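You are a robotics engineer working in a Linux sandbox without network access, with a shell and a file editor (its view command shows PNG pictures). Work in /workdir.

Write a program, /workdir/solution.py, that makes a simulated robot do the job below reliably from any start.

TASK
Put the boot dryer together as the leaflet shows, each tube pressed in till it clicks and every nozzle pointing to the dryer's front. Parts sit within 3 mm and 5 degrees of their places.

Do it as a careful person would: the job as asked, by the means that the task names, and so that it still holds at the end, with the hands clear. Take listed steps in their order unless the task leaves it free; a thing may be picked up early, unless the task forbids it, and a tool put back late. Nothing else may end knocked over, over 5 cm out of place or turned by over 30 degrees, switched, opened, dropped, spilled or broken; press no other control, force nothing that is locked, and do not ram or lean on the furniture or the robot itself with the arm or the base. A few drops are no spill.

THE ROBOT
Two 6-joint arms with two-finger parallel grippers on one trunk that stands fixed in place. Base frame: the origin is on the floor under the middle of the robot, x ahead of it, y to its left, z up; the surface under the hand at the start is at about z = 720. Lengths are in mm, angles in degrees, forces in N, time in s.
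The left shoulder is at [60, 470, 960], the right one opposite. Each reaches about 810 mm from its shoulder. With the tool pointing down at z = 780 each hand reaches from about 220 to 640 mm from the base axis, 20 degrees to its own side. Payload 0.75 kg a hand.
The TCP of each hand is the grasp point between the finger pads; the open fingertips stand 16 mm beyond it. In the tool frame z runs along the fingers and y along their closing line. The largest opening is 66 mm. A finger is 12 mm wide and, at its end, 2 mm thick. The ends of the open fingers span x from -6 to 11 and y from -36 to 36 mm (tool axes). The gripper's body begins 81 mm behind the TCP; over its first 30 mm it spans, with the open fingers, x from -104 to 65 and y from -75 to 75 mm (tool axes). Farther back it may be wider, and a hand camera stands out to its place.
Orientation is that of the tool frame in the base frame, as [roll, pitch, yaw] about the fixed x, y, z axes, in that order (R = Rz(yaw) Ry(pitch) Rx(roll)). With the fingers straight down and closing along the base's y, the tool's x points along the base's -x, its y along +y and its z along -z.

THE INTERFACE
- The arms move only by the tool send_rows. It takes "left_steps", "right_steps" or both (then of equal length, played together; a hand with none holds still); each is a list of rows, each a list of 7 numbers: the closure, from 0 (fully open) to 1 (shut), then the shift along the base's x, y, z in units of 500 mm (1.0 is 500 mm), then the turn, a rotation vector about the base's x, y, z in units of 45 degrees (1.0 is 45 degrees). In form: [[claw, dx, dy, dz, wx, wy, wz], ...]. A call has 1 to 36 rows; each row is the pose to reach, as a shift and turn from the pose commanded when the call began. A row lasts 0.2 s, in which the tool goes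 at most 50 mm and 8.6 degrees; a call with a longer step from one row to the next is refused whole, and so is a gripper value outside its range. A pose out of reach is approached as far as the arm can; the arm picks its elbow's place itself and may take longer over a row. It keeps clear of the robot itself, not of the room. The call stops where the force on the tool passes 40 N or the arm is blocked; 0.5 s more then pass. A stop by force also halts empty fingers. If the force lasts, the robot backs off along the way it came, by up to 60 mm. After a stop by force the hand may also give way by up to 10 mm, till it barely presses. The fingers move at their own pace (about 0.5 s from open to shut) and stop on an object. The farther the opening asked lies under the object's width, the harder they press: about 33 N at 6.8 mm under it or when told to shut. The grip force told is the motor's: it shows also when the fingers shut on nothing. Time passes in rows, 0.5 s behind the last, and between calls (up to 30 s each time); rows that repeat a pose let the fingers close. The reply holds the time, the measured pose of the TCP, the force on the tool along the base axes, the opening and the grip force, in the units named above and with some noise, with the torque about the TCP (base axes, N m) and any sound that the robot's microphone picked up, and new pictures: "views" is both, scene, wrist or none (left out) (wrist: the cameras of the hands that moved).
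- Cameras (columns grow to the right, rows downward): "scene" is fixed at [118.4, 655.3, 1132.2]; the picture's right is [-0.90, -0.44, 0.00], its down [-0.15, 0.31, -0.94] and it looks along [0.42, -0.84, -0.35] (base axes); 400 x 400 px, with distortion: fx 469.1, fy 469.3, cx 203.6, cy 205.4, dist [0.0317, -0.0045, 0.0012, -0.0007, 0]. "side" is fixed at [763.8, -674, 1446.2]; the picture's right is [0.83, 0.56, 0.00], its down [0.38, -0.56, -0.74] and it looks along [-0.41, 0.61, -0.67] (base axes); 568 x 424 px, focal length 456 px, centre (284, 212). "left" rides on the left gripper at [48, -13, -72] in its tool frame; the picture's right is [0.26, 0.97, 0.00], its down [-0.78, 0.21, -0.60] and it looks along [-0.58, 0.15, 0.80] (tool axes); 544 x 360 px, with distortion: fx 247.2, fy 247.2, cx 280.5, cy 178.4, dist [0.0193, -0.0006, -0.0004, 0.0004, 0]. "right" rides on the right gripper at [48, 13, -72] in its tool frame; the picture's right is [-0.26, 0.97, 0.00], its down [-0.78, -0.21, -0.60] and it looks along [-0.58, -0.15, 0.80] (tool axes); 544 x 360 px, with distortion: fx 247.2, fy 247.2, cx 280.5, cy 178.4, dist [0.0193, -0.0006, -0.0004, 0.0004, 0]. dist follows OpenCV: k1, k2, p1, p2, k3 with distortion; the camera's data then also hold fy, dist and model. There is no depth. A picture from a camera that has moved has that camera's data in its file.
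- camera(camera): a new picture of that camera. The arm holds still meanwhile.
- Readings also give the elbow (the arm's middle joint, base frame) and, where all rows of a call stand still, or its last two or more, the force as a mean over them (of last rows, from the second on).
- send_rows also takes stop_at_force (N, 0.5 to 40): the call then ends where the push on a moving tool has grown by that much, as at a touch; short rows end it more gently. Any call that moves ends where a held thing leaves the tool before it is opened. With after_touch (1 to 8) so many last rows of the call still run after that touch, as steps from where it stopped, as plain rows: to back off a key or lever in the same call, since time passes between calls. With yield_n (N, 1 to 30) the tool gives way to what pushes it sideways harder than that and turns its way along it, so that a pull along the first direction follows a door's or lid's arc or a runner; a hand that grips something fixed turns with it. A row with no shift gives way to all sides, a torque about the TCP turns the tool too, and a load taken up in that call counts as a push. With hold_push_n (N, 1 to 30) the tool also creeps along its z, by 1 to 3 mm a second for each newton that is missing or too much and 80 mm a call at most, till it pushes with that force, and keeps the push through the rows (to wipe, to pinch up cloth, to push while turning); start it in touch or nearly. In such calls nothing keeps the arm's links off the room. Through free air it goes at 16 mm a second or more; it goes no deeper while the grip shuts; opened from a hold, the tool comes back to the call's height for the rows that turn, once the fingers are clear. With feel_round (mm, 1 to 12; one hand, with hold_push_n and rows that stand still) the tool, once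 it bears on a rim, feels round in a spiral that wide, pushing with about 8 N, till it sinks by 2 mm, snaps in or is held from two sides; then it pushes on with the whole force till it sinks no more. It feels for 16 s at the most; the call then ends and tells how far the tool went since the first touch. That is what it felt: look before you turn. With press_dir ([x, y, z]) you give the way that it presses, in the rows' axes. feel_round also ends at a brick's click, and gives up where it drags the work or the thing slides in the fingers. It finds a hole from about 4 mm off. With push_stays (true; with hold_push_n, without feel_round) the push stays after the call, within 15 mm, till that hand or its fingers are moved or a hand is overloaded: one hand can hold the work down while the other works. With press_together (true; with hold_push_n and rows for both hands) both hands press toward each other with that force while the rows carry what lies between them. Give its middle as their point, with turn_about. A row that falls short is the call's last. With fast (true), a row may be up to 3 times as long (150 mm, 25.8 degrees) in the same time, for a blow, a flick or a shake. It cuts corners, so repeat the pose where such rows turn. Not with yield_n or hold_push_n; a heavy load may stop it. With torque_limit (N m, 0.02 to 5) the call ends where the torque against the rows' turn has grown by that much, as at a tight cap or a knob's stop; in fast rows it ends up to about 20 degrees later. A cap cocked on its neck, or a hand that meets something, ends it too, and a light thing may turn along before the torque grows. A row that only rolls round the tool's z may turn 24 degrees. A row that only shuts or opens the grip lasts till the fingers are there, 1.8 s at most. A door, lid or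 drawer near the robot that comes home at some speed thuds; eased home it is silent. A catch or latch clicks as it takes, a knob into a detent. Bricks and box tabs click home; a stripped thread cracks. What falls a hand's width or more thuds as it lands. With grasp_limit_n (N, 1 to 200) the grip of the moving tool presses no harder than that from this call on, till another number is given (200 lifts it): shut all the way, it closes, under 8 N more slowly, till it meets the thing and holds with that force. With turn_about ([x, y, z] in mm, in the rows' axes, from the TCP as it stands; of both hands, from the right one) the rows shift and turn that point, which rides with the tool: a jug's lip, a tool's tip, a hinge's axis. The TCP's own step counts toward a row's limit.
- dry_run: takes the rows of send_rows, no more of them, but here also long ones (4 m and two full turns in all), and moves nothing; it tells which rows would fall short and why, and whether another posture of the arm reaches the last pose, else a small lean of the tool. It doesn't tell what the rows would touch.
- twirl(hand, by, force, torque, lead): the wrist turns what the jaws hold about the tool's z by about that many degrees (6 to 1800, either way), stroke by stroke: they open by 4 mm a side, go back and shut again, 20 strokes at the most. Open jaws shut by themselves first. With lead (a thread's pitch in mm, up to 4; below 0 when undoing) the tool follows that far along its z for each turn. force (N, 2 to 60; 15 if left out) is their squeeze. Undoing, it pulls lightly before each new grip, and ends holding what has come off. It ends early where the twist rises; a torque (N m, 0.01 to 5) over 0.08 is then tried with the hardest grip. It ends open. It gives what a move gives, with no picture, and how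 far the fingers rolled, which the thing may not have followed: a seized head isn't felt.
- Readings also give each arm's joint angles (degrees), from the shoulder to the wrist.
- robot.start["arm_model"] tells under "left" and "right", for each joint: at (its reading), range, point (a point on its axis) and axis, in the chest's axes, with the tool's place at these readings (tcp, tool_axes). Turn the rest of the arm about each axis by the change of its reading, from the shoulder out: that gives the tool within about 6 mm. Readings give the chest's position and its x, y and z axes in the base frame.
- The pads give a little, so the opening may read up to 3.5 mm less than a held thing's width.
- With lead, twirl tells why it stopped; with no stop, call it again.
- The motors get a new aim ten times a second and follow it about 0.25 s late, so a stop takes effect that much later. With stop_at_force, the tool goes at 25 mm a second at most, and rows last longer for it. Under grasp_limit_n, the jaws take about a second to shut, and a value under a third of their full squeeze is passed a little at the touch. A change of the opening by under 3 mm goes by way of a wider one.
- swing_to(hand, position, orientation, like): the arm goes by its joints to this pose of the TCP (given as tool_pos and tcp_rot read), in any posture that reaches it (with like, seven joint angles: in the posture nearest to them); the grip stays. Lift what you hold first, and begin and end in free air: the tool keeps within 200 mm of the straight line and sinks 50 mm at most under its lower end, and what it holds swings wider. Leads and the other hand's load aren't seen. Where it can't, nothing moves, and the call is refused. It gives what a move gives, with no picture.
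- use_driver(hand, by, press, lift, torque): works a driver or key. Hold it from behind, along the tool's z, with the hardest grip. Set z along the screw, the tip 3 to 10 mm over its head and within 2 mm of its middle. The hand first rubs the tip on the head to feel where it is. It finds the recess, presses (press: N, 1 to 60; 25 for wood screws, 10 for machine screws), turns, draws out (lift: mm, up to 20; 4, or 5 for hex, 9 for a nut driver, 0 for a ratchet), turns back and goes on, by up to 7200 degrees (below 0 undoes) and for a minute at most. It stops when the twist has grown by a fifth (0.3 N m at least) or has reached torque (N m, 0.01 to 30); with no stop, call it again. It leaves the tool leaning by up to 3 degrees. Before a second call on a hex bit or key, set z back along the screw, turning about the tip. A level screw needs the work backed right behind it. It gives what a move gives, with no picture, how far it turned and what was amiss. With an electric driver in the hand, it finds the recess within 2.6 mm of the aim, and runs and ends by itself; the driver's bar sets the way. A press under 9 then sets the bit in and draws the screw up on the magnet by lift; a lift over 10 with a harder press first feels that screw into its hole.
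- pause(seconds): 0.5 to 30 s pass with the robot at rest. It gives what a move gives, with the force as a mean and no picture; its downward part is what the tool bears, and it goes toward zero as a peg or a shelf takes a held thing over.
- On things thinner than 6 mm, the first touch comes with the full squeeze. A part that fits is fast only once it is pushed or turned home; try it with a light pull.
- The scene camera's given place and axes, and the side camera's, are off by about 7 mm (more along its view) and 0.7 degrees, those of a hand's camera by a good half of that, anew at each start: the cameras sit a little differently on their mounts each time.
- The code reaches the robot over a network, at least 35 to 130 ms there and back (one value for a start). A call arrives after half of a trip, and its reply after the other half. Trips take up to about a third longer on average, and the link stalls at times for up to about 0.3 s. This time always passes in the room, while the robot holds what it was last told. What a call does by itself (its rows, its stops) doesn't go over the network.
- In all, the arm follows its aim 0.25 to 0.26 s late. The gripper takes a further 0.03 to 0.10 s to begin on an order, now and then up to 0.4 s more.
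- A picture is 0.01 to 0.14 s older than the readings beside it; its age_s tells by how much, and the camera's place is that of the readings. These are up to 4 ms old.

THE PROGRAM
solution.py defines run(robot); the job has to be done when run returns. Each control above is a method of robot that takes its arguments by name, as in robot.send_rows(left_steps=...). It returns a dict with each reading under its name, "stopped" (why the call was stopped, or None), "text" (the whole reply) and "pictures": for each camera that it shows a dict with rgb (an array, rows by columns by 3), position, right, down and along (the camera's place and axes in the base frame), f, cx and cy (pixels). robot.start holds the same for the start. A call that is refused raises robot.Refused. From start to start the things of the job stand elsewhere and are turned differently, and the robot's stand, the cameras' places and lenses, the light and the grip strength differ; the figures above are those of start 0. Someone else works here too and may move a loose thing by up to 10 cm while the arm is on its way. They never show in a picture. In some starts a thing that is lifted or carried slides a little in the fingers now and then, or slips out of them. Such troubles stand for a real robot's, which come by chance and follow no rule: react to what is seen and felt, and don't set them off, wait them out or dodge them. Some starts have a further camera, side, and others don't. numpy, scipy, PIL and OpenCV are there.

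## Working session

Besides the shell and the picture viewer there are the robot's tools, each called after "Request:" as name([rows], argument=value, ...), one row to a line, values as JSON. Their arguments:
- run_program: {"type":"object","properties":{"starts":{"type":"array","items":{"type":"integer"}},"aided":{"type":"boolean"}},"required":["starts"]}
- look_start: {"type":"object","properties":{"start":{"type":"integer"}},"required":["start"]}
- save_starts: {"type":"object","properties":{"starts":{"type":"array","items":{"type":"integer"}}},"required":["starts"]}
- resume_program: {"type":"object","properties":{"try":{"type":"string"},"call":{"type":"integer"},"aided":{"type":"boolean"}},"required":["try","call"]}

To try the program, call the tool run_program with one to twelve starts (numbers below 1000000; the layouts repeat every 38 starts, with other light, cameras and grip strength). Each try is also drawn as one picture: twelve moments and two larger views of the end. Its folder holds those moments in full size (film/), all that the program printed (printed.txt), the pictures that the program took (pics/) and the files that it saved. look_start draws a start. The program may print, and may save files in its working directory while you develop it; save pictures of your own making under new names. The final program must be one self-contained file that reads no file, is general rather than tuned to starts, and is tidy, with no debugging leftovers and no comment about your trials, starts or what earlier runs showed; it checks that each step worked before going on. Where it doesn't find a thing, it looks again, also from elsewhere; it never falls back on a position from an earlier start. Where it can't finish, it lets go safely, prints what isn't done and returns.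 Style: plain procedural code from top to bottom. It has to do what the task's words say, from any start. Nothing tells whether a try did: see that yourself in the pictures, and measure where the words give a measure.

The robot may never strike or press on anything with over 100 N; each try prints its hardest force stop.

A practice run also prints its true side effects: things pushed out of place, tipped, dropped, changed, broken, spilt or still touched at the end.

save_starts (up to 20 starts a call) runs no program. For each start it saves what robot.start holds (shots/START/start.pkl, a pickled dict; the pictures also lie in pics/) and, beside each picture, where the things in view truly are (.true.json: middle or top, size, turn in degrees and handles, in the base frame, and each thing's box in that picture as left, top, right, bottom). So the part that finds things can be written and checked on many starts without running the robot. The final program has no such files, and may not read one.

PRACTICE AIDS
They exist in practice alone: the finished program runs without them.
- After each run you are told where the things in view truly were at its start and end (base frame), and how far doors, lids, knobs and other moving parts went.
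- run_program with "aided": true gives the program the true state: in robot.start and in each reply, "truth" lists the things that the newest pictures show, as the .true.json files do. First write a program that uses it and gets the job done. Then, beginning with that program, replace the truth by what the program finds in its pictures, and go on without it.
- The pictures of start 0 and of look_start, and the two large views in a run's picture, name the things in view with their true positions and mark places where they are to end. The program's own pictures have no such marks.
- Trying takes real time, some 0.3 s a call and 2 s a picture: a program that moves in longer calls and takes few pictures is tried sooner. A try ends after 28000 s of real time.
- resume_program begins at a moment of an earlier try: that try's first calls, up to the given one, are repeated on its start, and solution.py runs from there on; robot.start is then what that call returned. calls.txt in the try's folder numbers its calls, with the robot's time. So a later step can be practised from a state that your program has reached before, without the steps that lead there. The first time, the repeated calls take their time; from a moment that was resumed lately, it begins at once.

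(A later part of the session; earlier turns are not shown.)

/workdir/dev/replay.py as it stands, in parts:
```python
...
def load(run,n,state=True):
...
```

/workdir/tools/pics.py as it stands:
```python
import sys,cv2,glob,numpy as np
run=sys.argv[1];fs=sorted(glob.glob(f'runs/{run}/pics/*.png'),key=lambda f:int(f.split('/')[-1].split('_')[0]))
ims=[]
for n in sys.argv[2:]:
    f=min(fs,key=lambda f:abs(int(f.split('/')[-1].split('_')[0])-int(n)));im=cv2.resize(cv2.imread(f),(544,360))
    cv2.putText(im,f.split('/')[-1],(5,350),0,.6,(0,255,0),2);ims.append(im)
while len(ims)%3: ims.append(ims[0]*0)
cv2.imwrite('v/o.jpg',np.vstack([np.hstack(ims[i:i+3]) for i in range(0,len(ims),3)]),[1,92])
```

```bash
cd /workdir; sed -n 96,126p runs/022_start132/calls.txt | tr '\n' ';'; python3 tools/pics.py 022_start132 116 118 122 124 126 133 137 141 145; cat runs/022_start132/pics/126_right.json; echo; cat runs/022_start132/pics/133_right.json
```

```text
96 212.7 s camera;97 215.6 s send_rows;98 215.7 s camera;99 218.1 s send_rows;100 219.1 s send_rows;101 219.2 s camera;102 221.1 s send_rows;103 221.2 s camera;104 223.1 s send_rows;105 223.2 s camera;106 229.3 s send_rows;107 230.9 s send_rows;108 232.9 s send_rows;109 241.2 s send_rows;110 242.2 s send_rows;111 242.3 s camera;112 247.7 s send_rows;113 248.7 s send_rows;114 248.8 s camera;115 260.5 s send_rows;116 261.5 s send_rows;117 261.6 s camera;118 274.5 s send_rows;119 275.5 s send_rows;120 275.6 s camera;121 286.9 s send_rows;122 287.9 s send_rows;123 288.0 s camera;124 298.0 s send_rows;125 299.1 s send_rows;126 299.2 s camera;{"position": [412.6, -324.4, 786.2], "right": [-0.7807, 0.6048, 0.1568], "down": [0.1597, -0.0494, 0.9859], "along": [0.6041, 0.7948, -0.058], "f": 247.2, "cx": 280.5, "cy": 178.4, "fy": 247.2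, "dist": [0.0193, -0.0006, -0.0004, 0.0004, 0], "model": "radial", "age_s": 0.094}
{"position": [362.3, -202.0, 1077.3], "right": [0.5197, 0.8543, -0.0064], "down": [0.7023, -0.4229, 0.5727], "along": [0.4865, -0.3021, -0.8198], "f": 247.2, "cx": 280.5, "cy": 178.4, "fy": 247.2, "dist": [0.0193, -0.0006, -0.0004, 0.0004, 0], "model": "radial", "age_s": 0.102}
```

View /workdir/v/o.jpg

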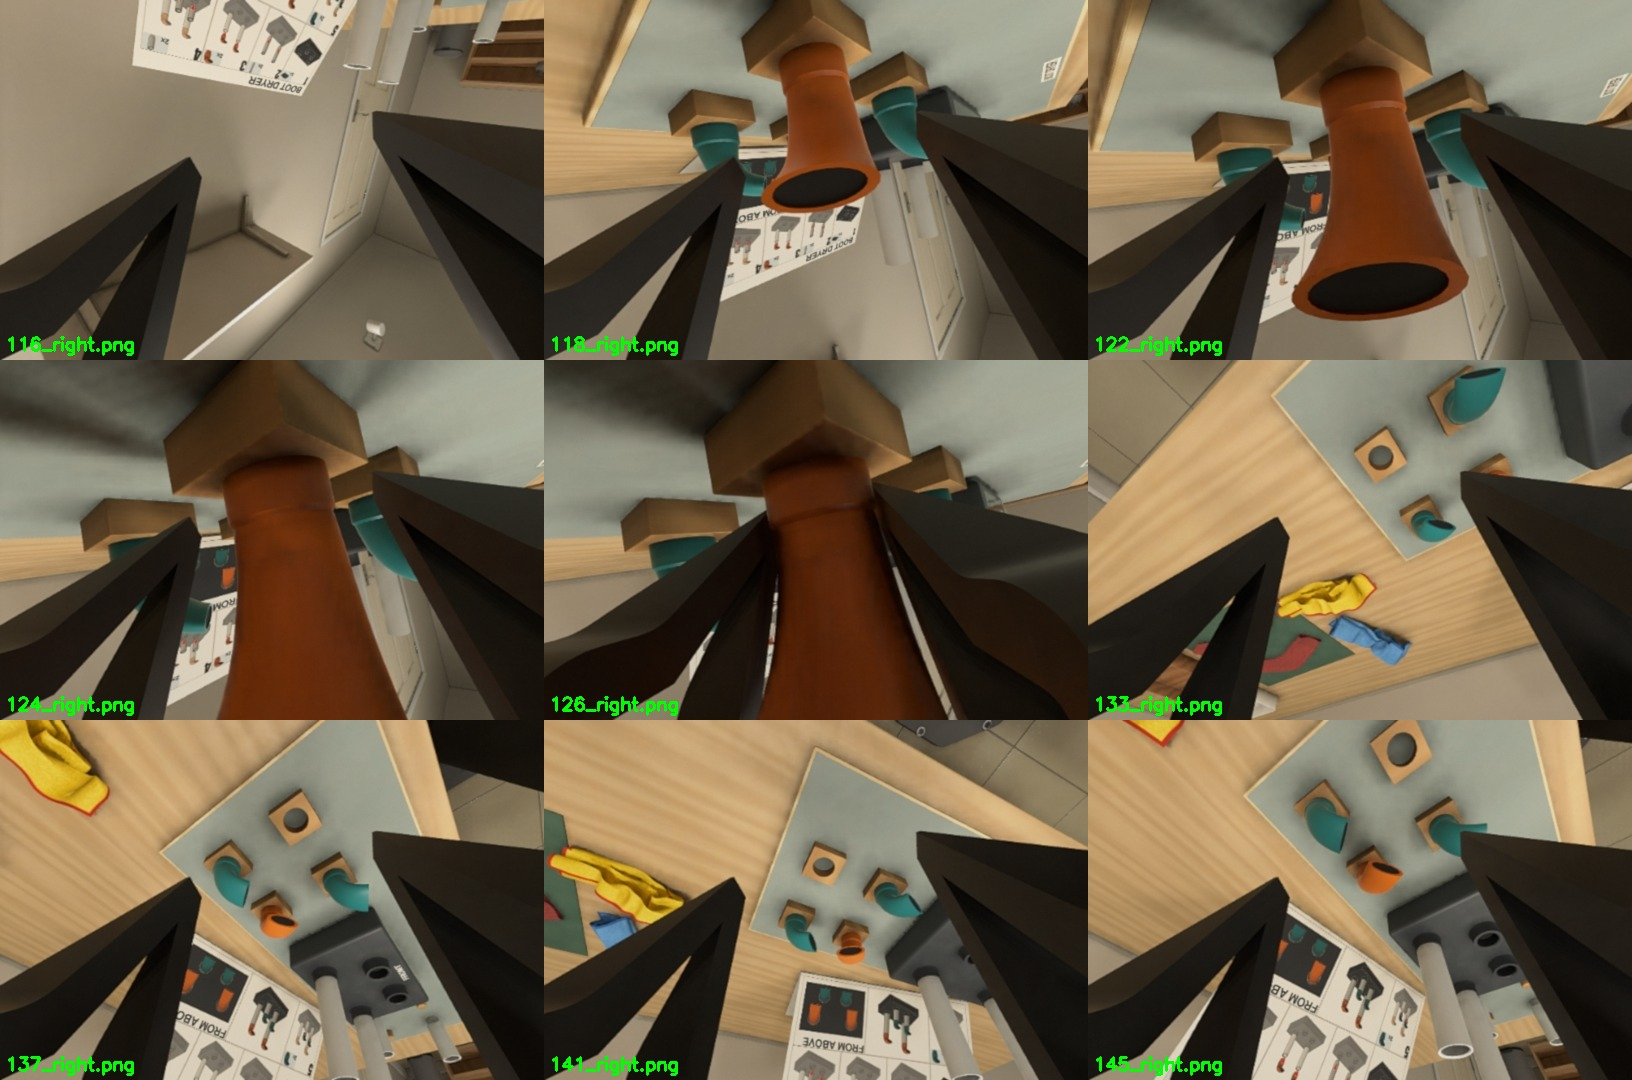

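```bash
cd /workdir; ls runs/022_start132/film; cp solution.py dev/final_v7.py; python3 - <<'E'
import cv2,glob
fs=sorted(glob.glob('/workdir/runs/022_start132/film/*.png'));print(fs)
im=cv2.imread(fs[5]);print(im.shape)
cv2.imwrite('/workdir/v/o.jpg',cv2.resize(im[140:260,220:380],None,fx=7,fy=7,interpolation=cv2.INTER_CUBIC))
E
cat > solution.py <<'E'
def run(robot):
    print({k:v for k,v in robot.start.items() if k not in ('pictures','arm_model','truth')})
    print([ (t['name'],t['centre'],t.get('tilt'),t.get('yaw')) for t in robot.start.get('truth',[])])
    for c in ('right','side','scene'):
        r=robot.camera(camera=c)
        print(r['t'],[ (t['name'],t['centre'],t.get('tilt'),t.get('yaw')) for t in r.get('truth',[]) if 'orange' in t['name']])
E
```

```text
00_0s.png
01_43s.png
02_86s.png
03_129s.png
04_165s.png
05_231s.png
06_298s.png
07_384s.png
08_553s.png
09_802s.png
10_1013s.png
11_1234s.png
['/workdir/runs/022_start132/film/00_0s.png', '/workdir/runs/022_start132/film/01_43s.png', '/workdir/runs/022_start132/film/02_86s.png', '/workdir/runs/022_start132/film/03_129s.png', '/workdir/runs/022_start132/film/04_165s.png', '/workdir/runs/022_start132/film/05_231s.png', '/workdir/runs/022_start132/film/06_298s.png', '/workdir/runs/022_start132/film/07_384s.png', '/workdir/runs/022_start132/film/08_553s.png', '/workdir/runs/022_start132/film/09_802s.png', '/workdir/runs/022_start132/film/10_1013s.png', '/workdir/runs/022_start132/film/11_1234s.png']
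(400, 640, 3)
```

View /workdir/v/o.jpg

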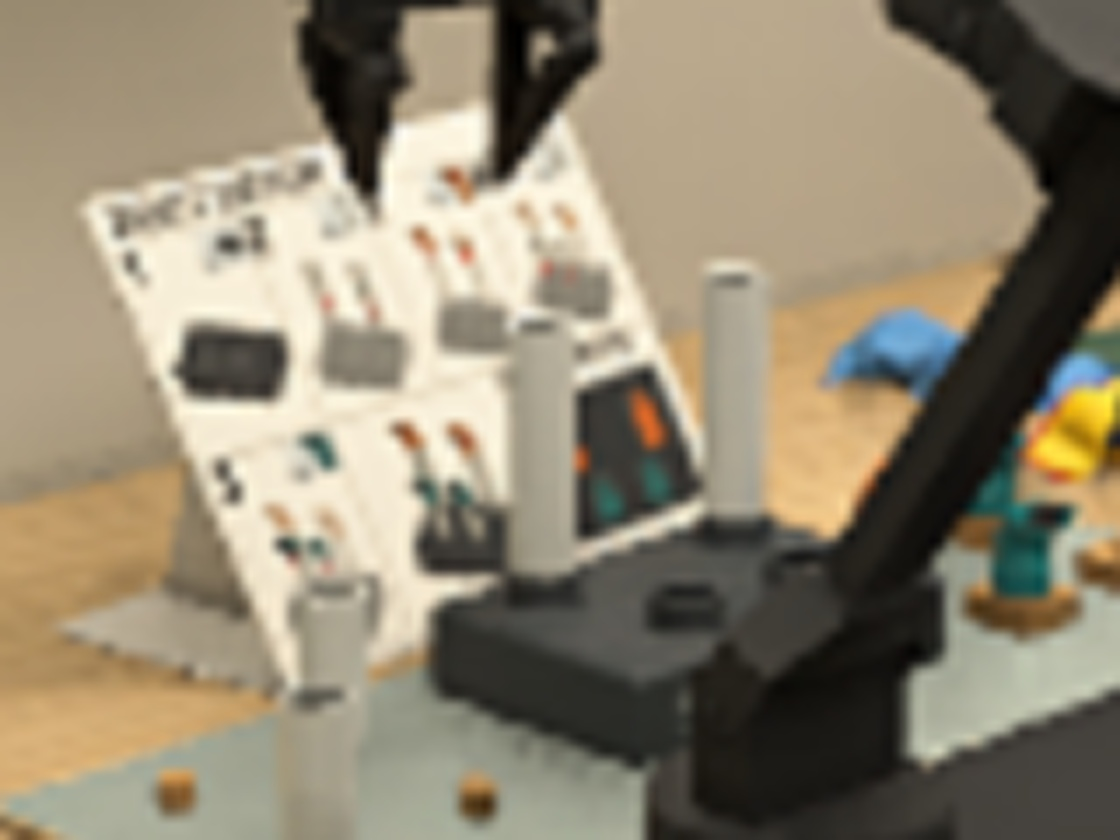

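Request:
resume_program(try="022_start132", call=106, aided=true)

```text
start 132: the program crashed; ended at 228 s after 1 calls; force stops 0; side effects: none; picture: runs/023_start132/film.png
truly, at the start (base frame, mm): orange nozzle middle [561.0, -155.0, 781.0], turned -55.0 degrees; orange nozzle middle [452.0, -265.0, 781.0], turned -30.0 degrees; teal nozzle middle [570.0, -244.0, 774.0], turned -140.0 degrees; teal nozzle middle [453.0, -142.0, 774.0], turned -115.0 degrees; long dryer tube middle [575.0, 390.0, 809.0], turned -90.0 degrees; long dryer tube middle [460.0, 285.0, 809.0], turned -90.0 degrees; short dryer tube middle [575.0, 285.0, 777.0], turned -90.0 degrees; short dryer tube middle [460.0, 390.0, 777.0], turned -90.0 degrees; boot dryer base middle [520.0, 70.0, 769.0], turned -90.0 degrees; boot dryer work board middle [490.0, 70.0, 735.0], turned -90.0 degrees; leaflet middle [798.0, 40.0, 853.0], turned -82.0 degrees
truly, at the end (base frame, mm): orange nozzle middle [561.0, -155.0, 781.0], turned -55.0 degrees; orange nozzle middle [424.0, -301.0, 758.0], turned -49.0 degrees; teal nozzle middle [570.0, -244.0, 774.0], turned -140.0 degrees; teal nozzle middle [453.0, -142.0, 774.0], turned -115.0 degrees; long dryer tube middle [562.0, -5.0, 869.0], turned -90.0 degrees; long dryer tube middle [562.0, 145.0, 869.0], turned 124.0 degrees; short dryer tube middle [575.0, 285.0, 777.0], turned -90.0 degrees; short dryer tube middle [460.0, 390.0, 777.0], turned -90.0 degrees; yellow duster middle [635.0, -498.0, 740.0]; boot dryer work board middle [490.0, 70.0, 735.0], turned -90.0 degrees; boot dryer base middle [520.0, 70.0, 769.0], turned -90.0 degrees; leaflet middle [798.0, 40.0, 853.0], turned -82.0 degrees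; blue duster middle [821.0, -505.0, 740.0]
5, -0.04, 0.11]\nright_grip_width: 0.0\nright_gripper_force: 21.5\nright_joint angles: [13.9, 25.4, 0.0, 123.5, 103.1, 35.2, -142.8]\nright_elbow: [237.2, -423.6, 1204.0]\nright joints allow a turn about the tool's z of: [310.0, -30.0]\nchest position: [0.0, -0.1, 959.9]\nchest axes: [[1.0, 0.0, 0.0], [0.0, 1.0, 0.0], [0.0, 0.0, 1.0]]\nstopped in row 9 (right hand): the held thing left the tool; the commanded pose is now the measured one", 't': 228.1, 'left_tool_pos': [279.0, 470.6, 1135.5], 'left_tcp_rot': [178.4, 14.4, 178.5], 'left_force': [1.6, 0.0, 2.7], 'left_ft_torque': [-0.01, 0.09, -0.04], 'left_grip_width': 66.3, 'left_gripper_force': 0.1, 'left_joint angles': [1.3, -33.9, 0.0, 107.1, -1.6, 92.4, -0.3], 'left_elbow': [-57.5, 469.5, 1241.2], 'right_tool_pos': [464.3, -254.6, 822.3], 'right_tcp_rot': [-176.0, 50.7, -114.6], 'right_force': [0.6, 0.7, -0.2], 'right_ft_torque': [-0.05, -0.04, 0.11], 'right_grip_width': 0.0, 'right_gripper_force': 21.5, 'right_joint angles': [13.9, 25.4, 0.0, 123.5, 103.1, 35.2, -142.8], 'right_elbow': [237.2, -423.6, 1204.0], "right joints allow a turn about the tool's z of": [310.0, -30.0], 'chest position': [0.0, -0.1, 959.9], 'chest axes': [[1.0, 0.0, 0.0], [0.0, 1.0, 0.0], [0.0, 0.0, 1.0]], 'stopped in row 9 (right hand)': 'the held thing left the tool; the commanded pose is now the measured one'}
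[('orange nozzle', [561.0, -155.0, 781.0], 0, -55.0), ('orange nozzle', [424.0, -301.0, 758.0], 91, -49.0), ('teal nozzle', [570.0, -244.0, 774.0], 0, -140.0), ('teal nozzle', [453.0, -142.0, 774.0], 0, -115.0), ('long dryer tube', [562.0, -5.0, 869.0], 0, -90.0), ('long dryer tube', [562.0, 145.0, 869.0], 0, 124.0), ('short dryer tube', [575.0, 285.0, 777.0], 0, -90.0), ('short dryer tube', [460.0, 390.0, 777.0], 0, -90.0), ('yellow duster', [635.0, -498.0, 740.0], None, None), ('boot dryer work board', [490.0, 70.0, 735.0], 0, -90.0), ('boot dryer base', [520.0, 70.0, 769.0], 0, -90.0), ('leaflet', [798.0, 40.0, 853.0], 0, -82.0), ('blue duster', [821.0, -505.0, 740.0], None, None)]
Traceback (most recent call last):
  File "solution.py", line 6, in run
    print(r['t'],[ (t['name'],t['centre'],t.get('tilt'),t.get('yaw')) for t in r.get('truth',[]) if 'orange' in t['name']])
          ~^^^^^
KeyError: 't'
```

```bash
cd /workdir; cat > solution.py <<'E'
def run(robot):
    for k in range(4):
        for c in ('side',):
            r=robot.camera(camera=c)
            print(k,[ (t['centre'],t.get('tilt'),t.get('yaw')) for t in r.get('truth',[]) if 'orange' in t['name']])
        r=robot.pause(seconds=0.5)
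        print(r['t'],r['text'][-200:].replace('\n','|'))
    robot.camera(camera='right')
E
```

```text
(no output)
```

Request:
resume_program(try="022_start132", call=106, aided=true)

```text
start 132: the program ran to its end; ended at 233 s after 9 calls; force stops 0; side effects: none; picture: runs/024_start132/film.png
truly, at the start (base frame, mm): orange nozzle middle [561.0, -155.0, 781.0], turned -55.0 degrees; orange nozzle middle [452.0, -265.0, 781.0], turned -30.0 degrees; teal nozzle middle [570.0, -244.0, 774.0], turned -140.0 degrees; teal nozzle middle [453.0, -142.0, 774.0], turned -115.0 degrees; long dryer tube middle [575.0, 390.0, 809.0], turned -90.0 degrees; long dryer tube middle [460.0, 285.0, 809.0], turned -90.0 degrees; short dryer tube middle [575.0, 285.0, 777.0], turned -90.0 degrees; short dryer tube middle [460.0, 390.0, 777.0], turned -90.0 degrees; boot dryer base middle [520.0, 70.0, 769.0], turned -90.0 degrees; boot dryer work board middle [490.0, 70.0, 735.0], turned -90.0 degrees; leaflet middle [798.0, 40.0, 853.0], turned -82.0 degrees
truly, at the end (base frame, mm): orange nozzle middle [561.0, -155.0, 781.0], turned -55.0 degrees; orange nozzle middle [424.0, -301.0, 758.0], turned -49.0 degrees; teal nozzle middle [570.0, -244.0, 774.0], turned -140.0 degrees; teal nozzle middle [453.0, -142.0, 774.0], turned -115.0 degrees; long dryer tube middle [562.0, -5.0, 869.0], turned -90.0 degrees; long dryer tube middle [562.0, 145.0, 869.0], turned 124.0 degrees; short dryer tube middle [575.0, 285.0, 777.0], turned -90.0 degrees; short dryer tube middle [460.0, 390.0, 777.0], turned -90.0 degrees; yellow duster middle [635.0, -498.0, 740.0]; boot dryer work board middle [490.0, 70.0, 735.0], turned -90.0 degrees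; boot dryer base middle [520.0, 70.0, 769.0], turned -90.0 degrees; leaflet middle [798.0, 40.0, 853.0], turned -82.0 degrees; blue duster middle [821.0, -505.0, 740.0]
0 [([424.0, -301.0, 758.0], 91, -49.0)]
229.3 ight_joint angles: [13.8, 25.4, 0.0, 123.5, 103.1, 35.2, -142.8]|right_elbow: [237.2, -423.6, 1204.0]|chest position: [0.0, -0.1, 959.9]|chest axes: [[1.0, 0.0, 0.0], [0.0, 1.0, 0.0], [0.0, 0.0, 1.0]]
1 [([424.0, -301.0, 758.0], 91, -49.0)]
230.6 ight_joint angles: [13.8, 25.4, 0.0, 123.5, 103.1, 35.2, -142.8]|right_elbow: [237.2, -423.6, 1204.0]|chest position: [0.0, -0.1, 959.9]|chest axes: [[1.0, 0.0, 0.0], [0.0, 1.0, 0.0], [0.0, 0.0, 1.0]]
2 [([424.0, -301.0, 758.0], 91, -49.0)]
231.8 ight_joint angles: [13.8, 25.4, 0.0, 123.5, 103.1, 35.2, -142.8]|right_elbow: [237.2, -423.6, 1204.0]|chest position: [0.0, -0.1, 959.9]|chest axes: [[1.0, 0.0, 0.0], [0.0, 1.0, 0.0], [0.0, 0.0, 1.0]]
3 [([424.0, -301.0, 758.0], 91, -49.0)]
233.0 ight_joint angles: [13.8, 25.4, 0.0, 123.5, 103.2, 35.2, -142.8]|right_elbow: [237.2, -423.6, 1204.0]|chest position: [0.0, -0.1, 959.9]|chest axes: [[1.0, 0.0, 0.0], [0.0, 1.0, 0.0], [0.0, 0.0, 1.0]]
```

```bash
cd /workdir; ls runs/024_start132/pics; python3 - <<'E'
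import cv2,glob,json,numpy as np
fs=sorted(glob.glob('/workdir/runs/024_start132/pics/*.png'))
side=[f for f in fs if 'side' in f][-1];r=[f for f in fs if 'right' in f][-1]
c=json.load(open(side[:-4]+'.json'))
p=np.array([424,-301,758])-c['position'];u=c['cx']+c['f']*(p@c['right'])/(p@c['along']);v=c['cy']+c['f']*(p@c['down'])/(p@c['along']);print(c,u,v)
im=cv2.imread(side);u,v=int(u),int(v)
crop=cv2.resize(im[max(v-90,0):v+54,max(u-90,0):u+90],(900,720),interpolation=cv2.INTER_CUBIC)
cv2.imwrite('/workdir/v/o.jpg',np.hstack([crop,cv2.resize(cv2.imread(r),(1088,720))]))
E
```

```text
130_side.json
130_side.png
132_side.json
132_side.png
134_side.json
134_side.png
136_side.json
136_side.png
138_right.json
138_right.png
{'position': [-277.0, -935.0, 1887.3], 'right': [0.7893, -0.614, 0.0], 'down': [-0.3801, -0.4885, -0.7854], 'along': [0.4823, 0.6199, -0.619], 'f': 582.5, 'cx': 284.0, 'cy': 212.0, 'age_s': 0.123} 350.8068847325755 338.5864065868538
```

View /workdir/v/o.jpg

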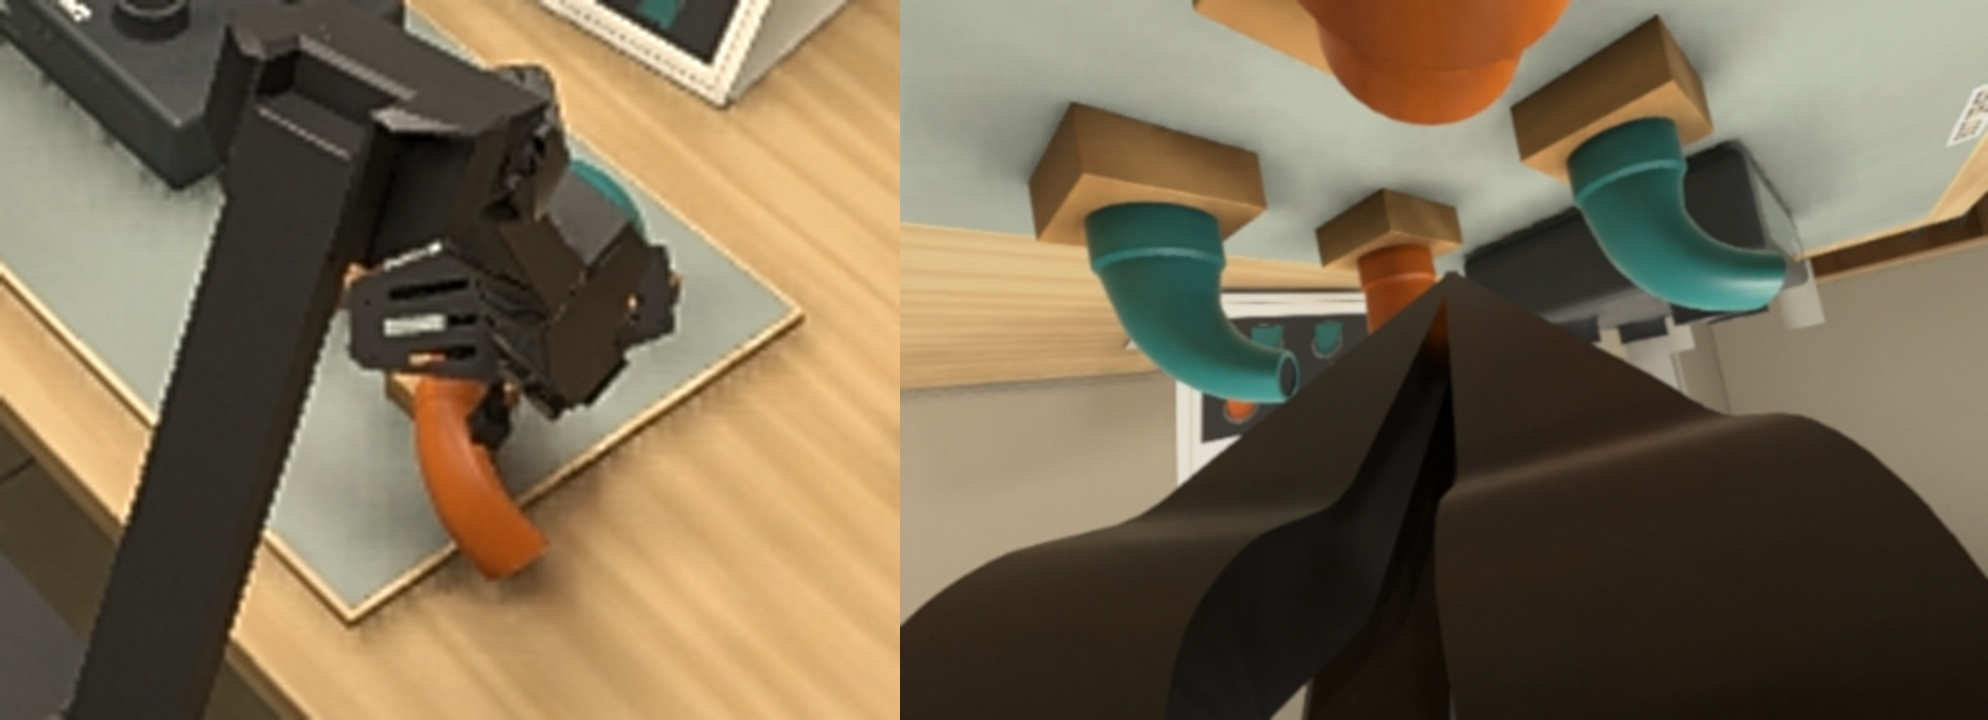

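```bash
cd /workdir; cat > solution.py <<'E'
def run(robot):
    print(robot.start['text'].replace('\n','|')[-700:])
    r=robot.camera(camera='side')
    print([ (t['centre'],t.get('tilt'),t.get('yaw')) for t in r.get('truth',[]) if 'orange' in t['name']])
    robot.camera(camera='right')
E
```

```text
(no output)
```

Request:
resume_program(try="022_start132", call=108, aided=true)

```text
start 132: the program ran to its end; ended at 232 s after 2 calls; force stops 0; side effects: none; picture: runs/025_start132/film.png
truly, at the start (base frame, mm): orange nozzle middle [561.0, -155.0, 781.0], turned -55.0 degrees; orange nozzle middle [452.0, -265.0, 781.0], turned -30.0 degrees; teal nozzle middle [570.0, -244.0, 774.0], turned -140.0 degrees; teal nozzle middle [453.0, -142.0, 774.0], turned -115.0 degrees; long dryer tube middle [575.0, 390.0, 809.0], turned -90.0 degrees; long dryer tube middle [460.0, 285.0, 809.0], turned -90.0 degrees; short dryer tube middle [575.0, 285.0, 777.0], turned -90.0 degrees; short dryer tube middle [460.0, 390.0, 777.0], turned -90.0 degrees; boot dryer base middle [520.0, 70.0, 769.0], turned -90.0 degrees; boot dryer work board middle [490.0, 70.0, 735.0], turned -90.0 degrees; leaflet middle [798.0, 40.0, 853.0], turned -82.0 degrees
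truly, at the end (base frame, mm): orange nozzle middle [561.0, -155.0, 781.0], turned -55.0 degrees; orange nozzle middle [424.0, -301.0, 758.0], turned -49.0 degrees; teal nozzle middle [570.0, -244.0, 774.0], turned -140.0 degrees; teal nozzle middle [453.0, -142.0, 774.0], turned -115.0 degrees; long dryer tube middle [562.0, -5.0, 869.0], turned -90.0 degrees; long dryer tube middle [562.0, 145.0, 869.0], turned 124.0 degrees; short dryer tube middle [575.0, 285.0, 777.0], turned -90.0 degrees; short dryer tube middle [460.0, 390.0, 777.0], turned -90.0 degrees; yellow duster middle [635.0, -498.0, 740.0]; boot dryer work board middle [490.0, 70.0, 735.0], turned -90.0 degrees; boot dryer base middle [520.0, 70.0, 769.0], turned -90.0 degrees
|left_tcp_rot: [178.4, 14.4, 178.5]|left_force: [1.3, 0.0, 2.2]|left_ft_torque: [-0.01, 0.08, -0.04]|left_grip_width: 66.3|left_gripper_force: 0.1|left_joint angles: [1.3, -33.9, 0.0, 107.1, -1.6, 92.4, -0.3]|left_elbow: [-57.5, 469.5, 1241.2]|right_tool_pos: [440.2, -297.0, 860.6]|right_tcp_rot: [-176.6, 50.5, -115.2]|right_force: [7.3, 2.6, -6.9]|right_ft_torque: [-0.21, -0.07, -0.2]|right_grip_width: 66.3|right_gripper_force: 0.1|right_joint angles: [7.3, 15.1, 0.0, 130.2, 91.7, 38.1, -135.3]|right_elbow: [197.2, -452.8, 1236.4]|right joints allow a turn about the tool's z of: [310.0, -40.0]|chest position: [0.0, -0.1, 959.9]|chest axes: [[1.0, 0.0, 0.0], [0.0, 1.0, 0.0], [0.0, 0.0, 1.0]]
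[([561.0, -155.0, 781.0], 0, -55.0), ([424.0, -301.0, 758.0], 91, -49.0)]
```

Request:
resume_program(try="022_start132", call=109, aided=true)

```text
start 132: the program ran to its end; ended at 240 s after 2 calls; force stops 0; side effects: none; picture: runs/026_start132/film.png
truly, at the start (base frame, mm): orange nozzle middle [561.0, -155.0, 781.0], turned -55.0 degrees; orange nozzle middle [452.0, -265.0, 781.0], turned -30.0 degrees; teal nozzle middle [570.0, -244.0, 774.0], turned -140.0 degrees; teal nozzle middle [453.0, -142.0, 774.0], turned -115.0 degrees; long dryer tube middle [575.0, 390.0, 809.0], turned -90.0 degrees; long dryer tube middle [460.0, 285.0, 809.0], turned -90.0 degrees; short dryer tube middle [575.0, 285.0, 777.0], turned -90.0 degrees; short dryer tube middle [460.0, 390.0, 777.0], turned -90.0 degrees; boot dryer base middle [520.0, 70.0, 769.0], turned -90.0 degrees; boot dryer work board middle [490.0, 70.0, 735.0], turned -90.0 degrees; leaflet middle [798.0, 40.0, 853.0], turned -82.0 degrees
truly, at the end (base frame, mm): orange nozzle middle [561.0, -155.0, 781.0], turned -55.0 degrees; orange nozzle middle [424.0, -301.0, 758.0], turned -49.0 degrees; teal nozzle middle [570.0, -244.0, 774.0], turned -140.0 degrees; teal nozzle middle [453.0, -142.0, 774.0], turned -115.0 degrees; long dryer tube middle [562.0, -5.0, 869.0], turned -90.0 degrees; long dryer tube middle [562.0, 145.0, 869.0], turned 124.0 degrees; short dryer tube middle [575.0, 285.0, 777.0], turned -90.0 degrees; short dryer tube middle [460.0, 390.0, 777.0], turned -90.0 degrees; boot dryer base middle [520.0, 70.0, 769.0], turned -90.0 degrees; boot dryer work board middle [490.0, 70.0, 735.0], turned -90.0 degrees; yellow duster middle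 [635.0, -498.0, 740.0]
.2]|left_tcp_rot: [178.4, 14.4, 178.5]|left_force: [0.9, 0.0, 1.5]|left_ft_torque: [-0.01, 0.05, -0.04]|left_grip_width: 66.3|left_gripper_force: 0.1|left_joint angles: [1.3, -33.9, 0.0, 107.2, -1.6, 92.4, -0.3]|left_elbow: [-57.5, 469.5, 1241.2]|right_tool_pos: [402.6, -228.0, 999.3]|right_tcp_rot: [-179.6, -2.2, 164.2]|right_force: [-8.4, -5.2, -3.9]|right_ft_torque: [0.21, -0.2, 0.03]|right_grip_width: 66.3|right_gripper_force: 0.1|right_joint angles: [34.5, 13.5, 0.0, 84.0, 1.5, 84.3, 50.1]|right_elbow: [167.2, -397.8, 1240.4]|right joints allow a turn about the tool's z of: [120.0, -220.0]|chest position: [0.0, -0.1, 959.9]|chest axes: [[1.0, 0.0, 0.0], [0.0, 1.0, 0.0], [0.0, 0.0, 1.0]]
[([561.0, -155.0, 781.0], 0, -55.0), ([424.0, -301.0, 758.0], 91, -49.0)]
```

```bash
cd /workdir; python3 - <<'E'
import cv2,glob,numpy as np
a=cv2.imread('/workdir/runs/022_start132/film/05_231s.png');b=cv2.imread('/workdir/runs/022_start132/film/06_298s.png')
print(glob.glob('/workdir/runs/026_start132/pics/*'))
top=np.hstack([cv2.resize(x[100:400,280:530],None,fx=3,fy=3,interpolation=cv2.INTER_CUBIC) for x in (a,b)])
c=cv2.imread(glob.glob('/workdir/runs/026_start132/pics/*right.png')[-1]);d=cv2.imread('/workdir/runs/022_start132/pics/133_right.png')
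bot=cv2.resize(np.hstack([c,d]),(1500,496))
cv2.imwrite('/workdir/v/o.jpg',np.vstack([top,bot]))
E
cat runs/026_start132/calls.txt | tail -8; sed -n 1,12p runs/026_start132/calls.txt | tr '\n' ';'; echo;  sed -n 1,12p runs/022_start132/calls.txt | tr '\n' ';'
```

```text
['/workdir/runs/026_start132/pics/135_right.png', '/workdir/runs/026_start132/pics/134_side.json', '/workdir/runs/026_start132/pics/135_right.json', '/workdir/runs/026_start132/pics/134_side.png']
104 223.1 s send_rows
105 223.2 s camera
106 228.1 s send_rows
107 229.7 s send_rows
108 231.7 s send_rows
109 240.1 s send_rows
110 240.2 s camera
111 240.3 s camera
1 13.4 s send_rows;2 17.3 s send_rows;3 18.3 s send_rows;4 18.4 s camera;5 24.0 s send_rows;6 25.0 s send_rows;7 25.1 s camera;8 32.6 s send_rows;9 36.2 s send_rows;10 37.3 s send_rows;11 37.4 s camera;12 42.7 s send_rows;
1 13.4 s send_rows;2 17.3 s send_rows;3 18.3 s send_rows;4 18.4 s camera;5 24.0 s send_rows;6 25.0 s send_rows;7 25.1 s camera;8 32.6 s send_rows;9 36.2 s send_rows;10 37.3 s send_rows;11 37.4 s camera;12 42.7 s send_rows;
```

View /workdir/v/o.jpg

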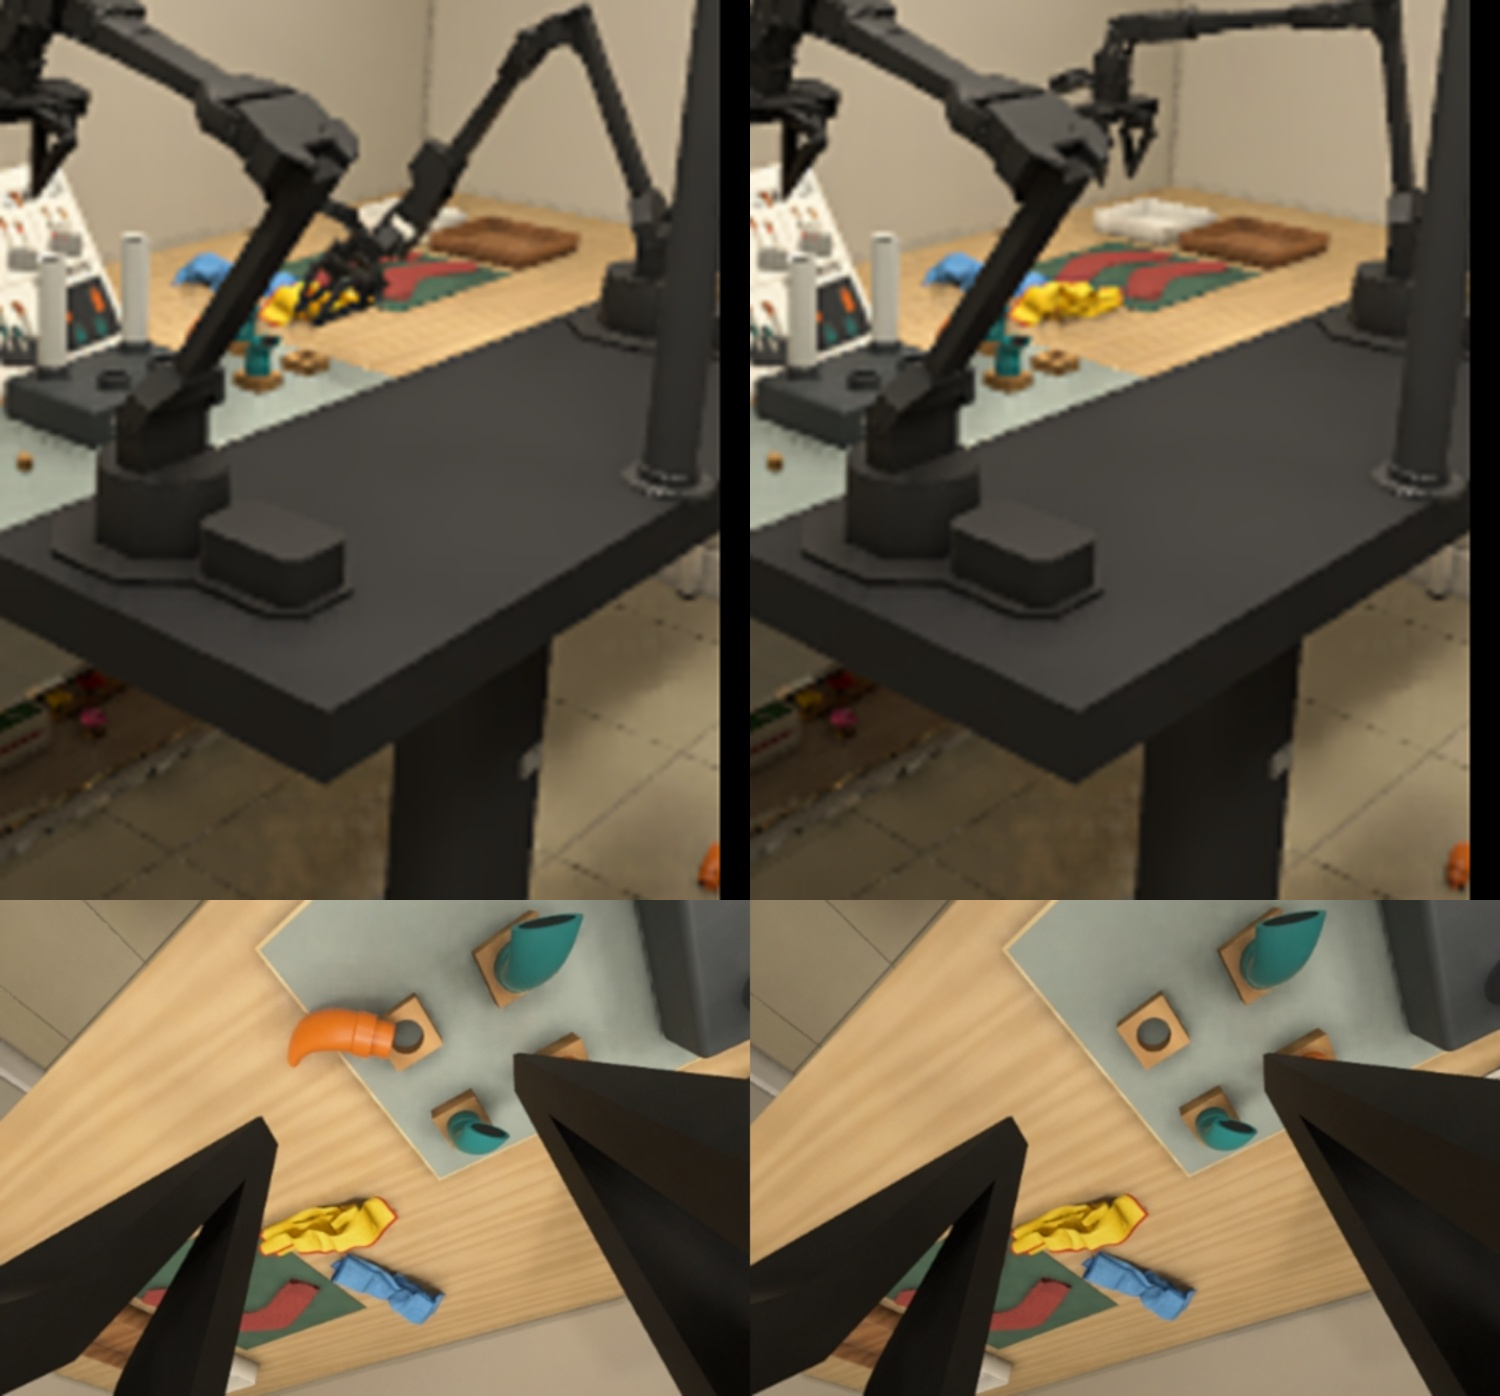

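```bash
cd /workdir; grep -l 'left the tool' runs/*/dbg.txt; for f in $(grep -l 'left the tool' runs/*/dbg.txt); do echo == $f; grep -B9 -A6 'left the tool' $f | cut -c1-210 | head -40; done; cat tools/slides.py; cat tools/events.py
```

```text
runs/017_start44/dbg.txt
== runs/017_start44/dbg.txt
    #330 mv r 588.4 4 [404.7 -223.8 796.5] F [0.3 -0.7 3.8] w 66.2 q [ 59  36 114 -76  59 147]  !! ['stops so far: 1, the hardest at 40 N']
    #331 mv r 589.4 2 [403.5 -227.4 791.7] F [-1.7 -4.2 4.2] w 66.2 q [ 59  37 114 -76  60 147]  !! ['stops so far: 1, the hardest at 40 N']
   #332 look r  [0.4 -0.4 0.0 0.0 -0.1 -0.1] bo:0.71/341 ba:0.83/19 te:0.87/284(1,-1,-0 y-0.2) te:0.67/27
    #333 mv r 591.2 4 [428.4 -238.0 778.0] F [-3.8 -4.4 5.3] w 66.2 q [ 55  40 112 -80  59 149]  !! ['stops so far: 1, the hardest at 40 N']
   #334 look r  [0.3 -0.2 -0.2 -0.0 -0.0 -0.0] bo:0.63/353 te:0.88/352(0,-1,-0 y-0.2) te:0.64/23
    #335 mv r 593.1 4 [453.6 -249.3 760.4] F [-4.8 -3.5 5.5] w 66.2 q [ 51  44 110 -85  57 149]  !! ['stops so far: 1, the hardest at 40 N']
   #336 look r  [0.5 -0.4 0.0 -0.0 0.0 0.0] bo:0.51/305 te:0.87/435(0,-1,0 y-0.1)
    #337 mv r 595.5 3 [456.0 -248.1 763.3] F [-4.8 -0.9 8.8] w 35.7 q [ 51  44 109 -85  57 149]  !! ['stops so far: 1, the hardest at 40 N']
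   #338 look r  [0.4 -0.4 0.3 0.1 -0.1 0.0] bo:0.50/345 ba:0.62/17 te*:0.84/390(0,-1,-1 y0.1 t1/1)
    #339 mv r 599.8 9 [455.7 -247.9 805.2] F [0.3 0.6 -0.2] w 0.0 q [ 51  36 112 -81  56 143]  !! ['stops so far: 1, the hardest at 40 N', 'stopped in row 9 (right hand): the held thing left the tool; the comma
 !! FAILED go_straight right [-61.3 -212.9 79.6]y155t120 0.30
 !! FAILED check_load right 1.50
 !! FAILED lift right
> let_go right cpu 202
    #340 mv r 601.3 3 [455.7 -247.8 805.2] F [-0.7 -1.7 0.3] w 65.6 q [ 51  36 112 -81  56 143]  !! ['stops so far: 1, the hardest at 40 N']
    #341 mv r 603.3 7 [405.5 -222.4 830.9] F [4.1 6.9 -7.0] w 65.6 q [ 59  31 114 -73  61 140]  !! ['stops so far: 1, the hardest at 40 N']
# lists the changes of the in-hand pose between consecutive saved states (tool frame, about the pads)
import sys,glob,pickle,numpy as np
sys.path.insert(0,'/workdir/dev')
from core import *
np.set_printoptions(suppress=True,precision=1,linewidth=200)
P=frame(at=(3,0,6))
for run in sorted(r for a in sys.argv[1:] for r in glob.glob(f'runs/{a}*')):
    last=None
    for f in sorted(glob.glob(run+'/st_*.pkl')):
        d=pickle.load(open(f,'rb'));h=d['view']['hand'];p=d['ARMS'][h]['holds']
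        if p is None: last=None;continue
        if last is not None:
            six=untwist(inv(P)@p['grip']@inv(last)@P)
            if np.abs(six).max()>4.5:
                R=Rotation.from_euler('xyz',d['reply'][h+'_tcp_rot'],degrees=True).as_matrix()
                print(run[5:],f[-7:-4],p['kind'],six,'down',(-R[2]*10).round(),'axis',(p['grip'][:3,2]*10).round(),'m',round(p.get('match',0),2),'w',d['reply'][h+'_grip_width'])
        last=p['grip']
import sys,glob,pickle,numpy as np
for run in sorted(glob.glob(f'runs/{sys.argv[1]}*')):
    seen=[];out=[];lastgrip=None
    for f in sorted(glob.glob(run+'/st_*.pkl')):
        d=pickle.load(open(f,'rb'))
        if d['board'] is None: continue
        held=[a['holds']['kind'] for a in d['ARMS'].values() if a['holds']]
        for u in d['truth'] or []:
            c=np.array(u['centre'])-d['board'];same=[s for n,s in seen if n==u['name']]
            if not same or min(np.linalg.norm(c-s) for s in same)>8:
                if len(same)>=(1 if 'base' in u['name'] else 2) and not any(k in u['name'] for k in held): out.append(f"{f[-7:-4]} {u['name'].split()[0]} {c.round()} t{u['tilt']:.0f}")
                seen.append((u['name'],c))
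    print(run[5:],out[:8])
```

```bash
cd /workdir; echo 0 > dev/counter; rm -f dev/slip.txt; cat > solution.py <<'E'
import numpy as np
def run(robot):
    k=int(open('/workdir/dev/counter').read());open('/workdir/dev/counter','w').write(str(k+1))
    claw=[1.0,0.58][k%2];rng=np.random.default_rng(k)
    o=rng.normal(size=3)*0.7/500
    r=robot.send_rows(right_steps=[[claw,*o,0,0,0]]*3);w,f=r['right_grip_width'],r['right_gripper_force']
    r=robot.send_rows(right_steps=[[claw,0,0,min(i+1,8)*6/500,0,0,0] for i in range(9)])
    s=r['stopped'];w2=r['right_grip_width']
    robot.pause(seconds=1.5)
    r=robot.camera(camera='side')
    print(k,claw,w,f,w2,s,[(t['centre'],t.get('tilt')) for t in r.get('truth',[]) if 'orange' in t['name'] and t['centre'][0]<550],file=open('/workdir/dev/slip.txt','a'))
E
```

```text
(no output)
```

Request:
resume_program(try="022_start132", call=103, aided=true)

```text
start 132: the program ran to its end; ended at 227 s after 4 calls; force stops 0; side effects: dryer nozzle long2 is still touched; picture: runs/027_start132/film.png
truly, at the start (base frame, mm): orange nozzle middle [561.0, -155.0, 781.0], turned -55.0 degrees; orange nozzle middle [452.0, -265.0, 781.0], turned -30.0 degrees; teal nozzle middle [570.0, -244.0, 774.0], turned -140.0 degrees; teal nozzle middle [453.0, -142.0, 774.0], turned -115.0 degrees; long dryer tube middle [575.0, 390.0, 809.0], turned -90.0 degrees; long dryer tube middle [460.0, 285.0, 809.0], turned -90.0 degrees; short dryer tube middle [575.0, 285.0, 777.0], turned -90.0 degrees; short dryer tube middle [460.0, 390.0, 777.0], turned -90.0 degrees; boot dryer base middle [520.0, 70.0, 769.0], turned -90.0 degrees; boot dryer work board middle [490.0, 70.0, 735.0], turned -90.0 degrees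; leaflet middle [798.0, 40.0, 853.0], turned -82.0 degrees
truly, at the end (base frame, mm): orange nozzle middle [447.0, -274.0, 801.0], turned -31.0 degrees; teal nozzle middle [570.0, -244.0, 774.0], turned -140.0 degrees; teal nozzle middle [453.0, -142.0, 774.0], turned -115.0 degrees; long dryer tube middle [562.0, -5.0, 869.0], turned -90.0 degrees; long dryer tube middle [562.0, 145.0, 869.0], turned 124.0 degrees; short dryer tube middle [575.0, 285.0, 777.0], turned -90.0 degrees; short dryer tube middle [460.0, 390.0, 777.0], turned -90.0 degrees; yellow duster middle [635.0, -498.0, 740.0]; boot dryer work board middle [490.0, 70.0, 735.0], turned -90.0 degrees; boot dryer base middle [520.0, 70.0, 769.0], turned -90.0 degrees; leaflet middle [798.0, 40.0, 853.0], turned -82.0 degrees; blue duster middle [821.0, -505.0, 740.0]
```

Request:
resume_program(try="022_start132", call=103, aided=true)

```text
start 132: the program ran to its end; ended at 226 s after 4 calls; force stops 0; side effects: dryer nozzle long2 is still touched; picture: runs/028_start132/film.png
truly, at the start (base frame, mm): orange nozzle middle [561.0, -155.0, 781.0], turned -55.0 degrees; orange nozzle middle [452.0, -265.0, 781.0], turned -30.0 degrees; teal nozzle middle [570.0, -244.0, 774.0], turned -140.0 degrees; teal nozzle middle [453.0, -142.0, 774.0], turned -115.0 degrees; long dryer tube middle [575.0, 390.0, 809.0], turned -90.0 degrees; long dryer tube middle [460.0, 285.0, 809.0], turned -90.0 degrees; short dryer tube middle [575.0, 285.0, 777.0], turned -90.0 degrees; short dryer tube middle [460.0, 390.0, 777.0], turned -90.0 degrees; boot dryer base middle [520.0, 70.0, 769.0], turned -90.0 degrees; boot dryer work board middle [490.0, 70.0, 735.0],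 turned -90.0 degrees; leaflet middle [798.0, 40.0, 853.0], turned -82.0 degrees
truly, at the end (base frame, mm): orange nozzle middle [453.0, -265.0, 822.0], turned -31.0 degrees; teal nozzle middle [570.0, -244.0, 774.0], turned -140.0 degrees; teal nozzle middle [453.0, -142.0, 774.0], turned -115.0 degrees; long dryer tube middle [562.0, -5.0, 869.0], turned -90.0 degrees; long dryer tube middle [562.0, 145.0, 869.0], turned 124.0 degrees; short dryer tube middle [575.0, 285.0, 777.0], turned -90.0 degrees; short dryer tube middle [460.0, 390.0, 777.0], turned -90.0 degrees; yellow duster middle [635.0, -498.0, 740.0]; boot dryer work board middle [490.0, 70.0, 735.0], turned -90.0 degrees; boot dryer base middle [520.0, 70.0, 769.0], turned -90.0 degrees; leaflet middle [798.0, 40.0, 853.0], turned -82.0 degrees; blue duster middle [821.0, -505.0, 740.0]
```

Request:
resume_program(try="022_start132", call=103, aided=true)

```text
start 132: the program ran to its end; ended at 226 s after 4 calls; force stops 0; side effects: dryer nozzle long2 is still touched; picture: runs/029_start132/film.png
truly, at the start (base frame, mm): orange nozzle middle [561.0, -155.0, 781.0], turned -55.0 degrees; orange nozzle middle [452.0, -265.0, 781.0], turned -30.0 degrees; teal nozzle middle [570.0, -244.0, 774.0], turned -140.0 degrees; teal nozzle middle [453.0, -142.0, 774.0], turned -115.0 degrees; long dryer tube middle [575.0, 390.0, 809.0], turned -90.0 degrees; long dryer tube middle [460.0, 285.0, 809.0], turned -90.0 degrees; short dryer tube middle [575.0, 285.0, 777.0], turned -90.0 degrees; short dryer tube middle [460.0, 390.0, 777.0], turned -90.0 degrees; boot dryer base middle [520.0, 70.0, 769.0], turned -90.0 degrees; boot dryer work board middle [490.0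, 70.0, 735.0], turned -90.0 degrees; leaflet middle [798.0, 40.0, 853.0], turned -82.0 degrees
truly, at the end (base frame, mm): orange nozzle middle [452.0, -266.0, 821.0], turned -31.0 degrees; teal nozzle middle [570.0, -244.0, 774.0], turned -140.0 degrees; teal nozzle middle [453.0, -142.0, 774.0], turned -115.0 degrees; long dryer tube middle [562.0, -5.0, 869.0], turned -90.0 degrees; long dryer tube middle [562.0, 145.0, 869.0], turned 124.0 degrees; short dryer tube middle [575.0, 285.0, 777.0], turned -90.0 degrees; short dryer tube middle [460.0, 390.0, 777.0], turned -90.0 degrees; yellow duster middle [635.0, -498.0, 740.0]; boot dryer work board middle [490.0, 70.0, 735.0], turned -90.0 degrees; boot dryer base middle [520.0, 70.0, 769.0], turned -90.0 degrees; leaflet middle [798.0, 40.0, 853.0], turned -82.0 degrees; blue duster middle [821.0, -505.0, 740.0]
```

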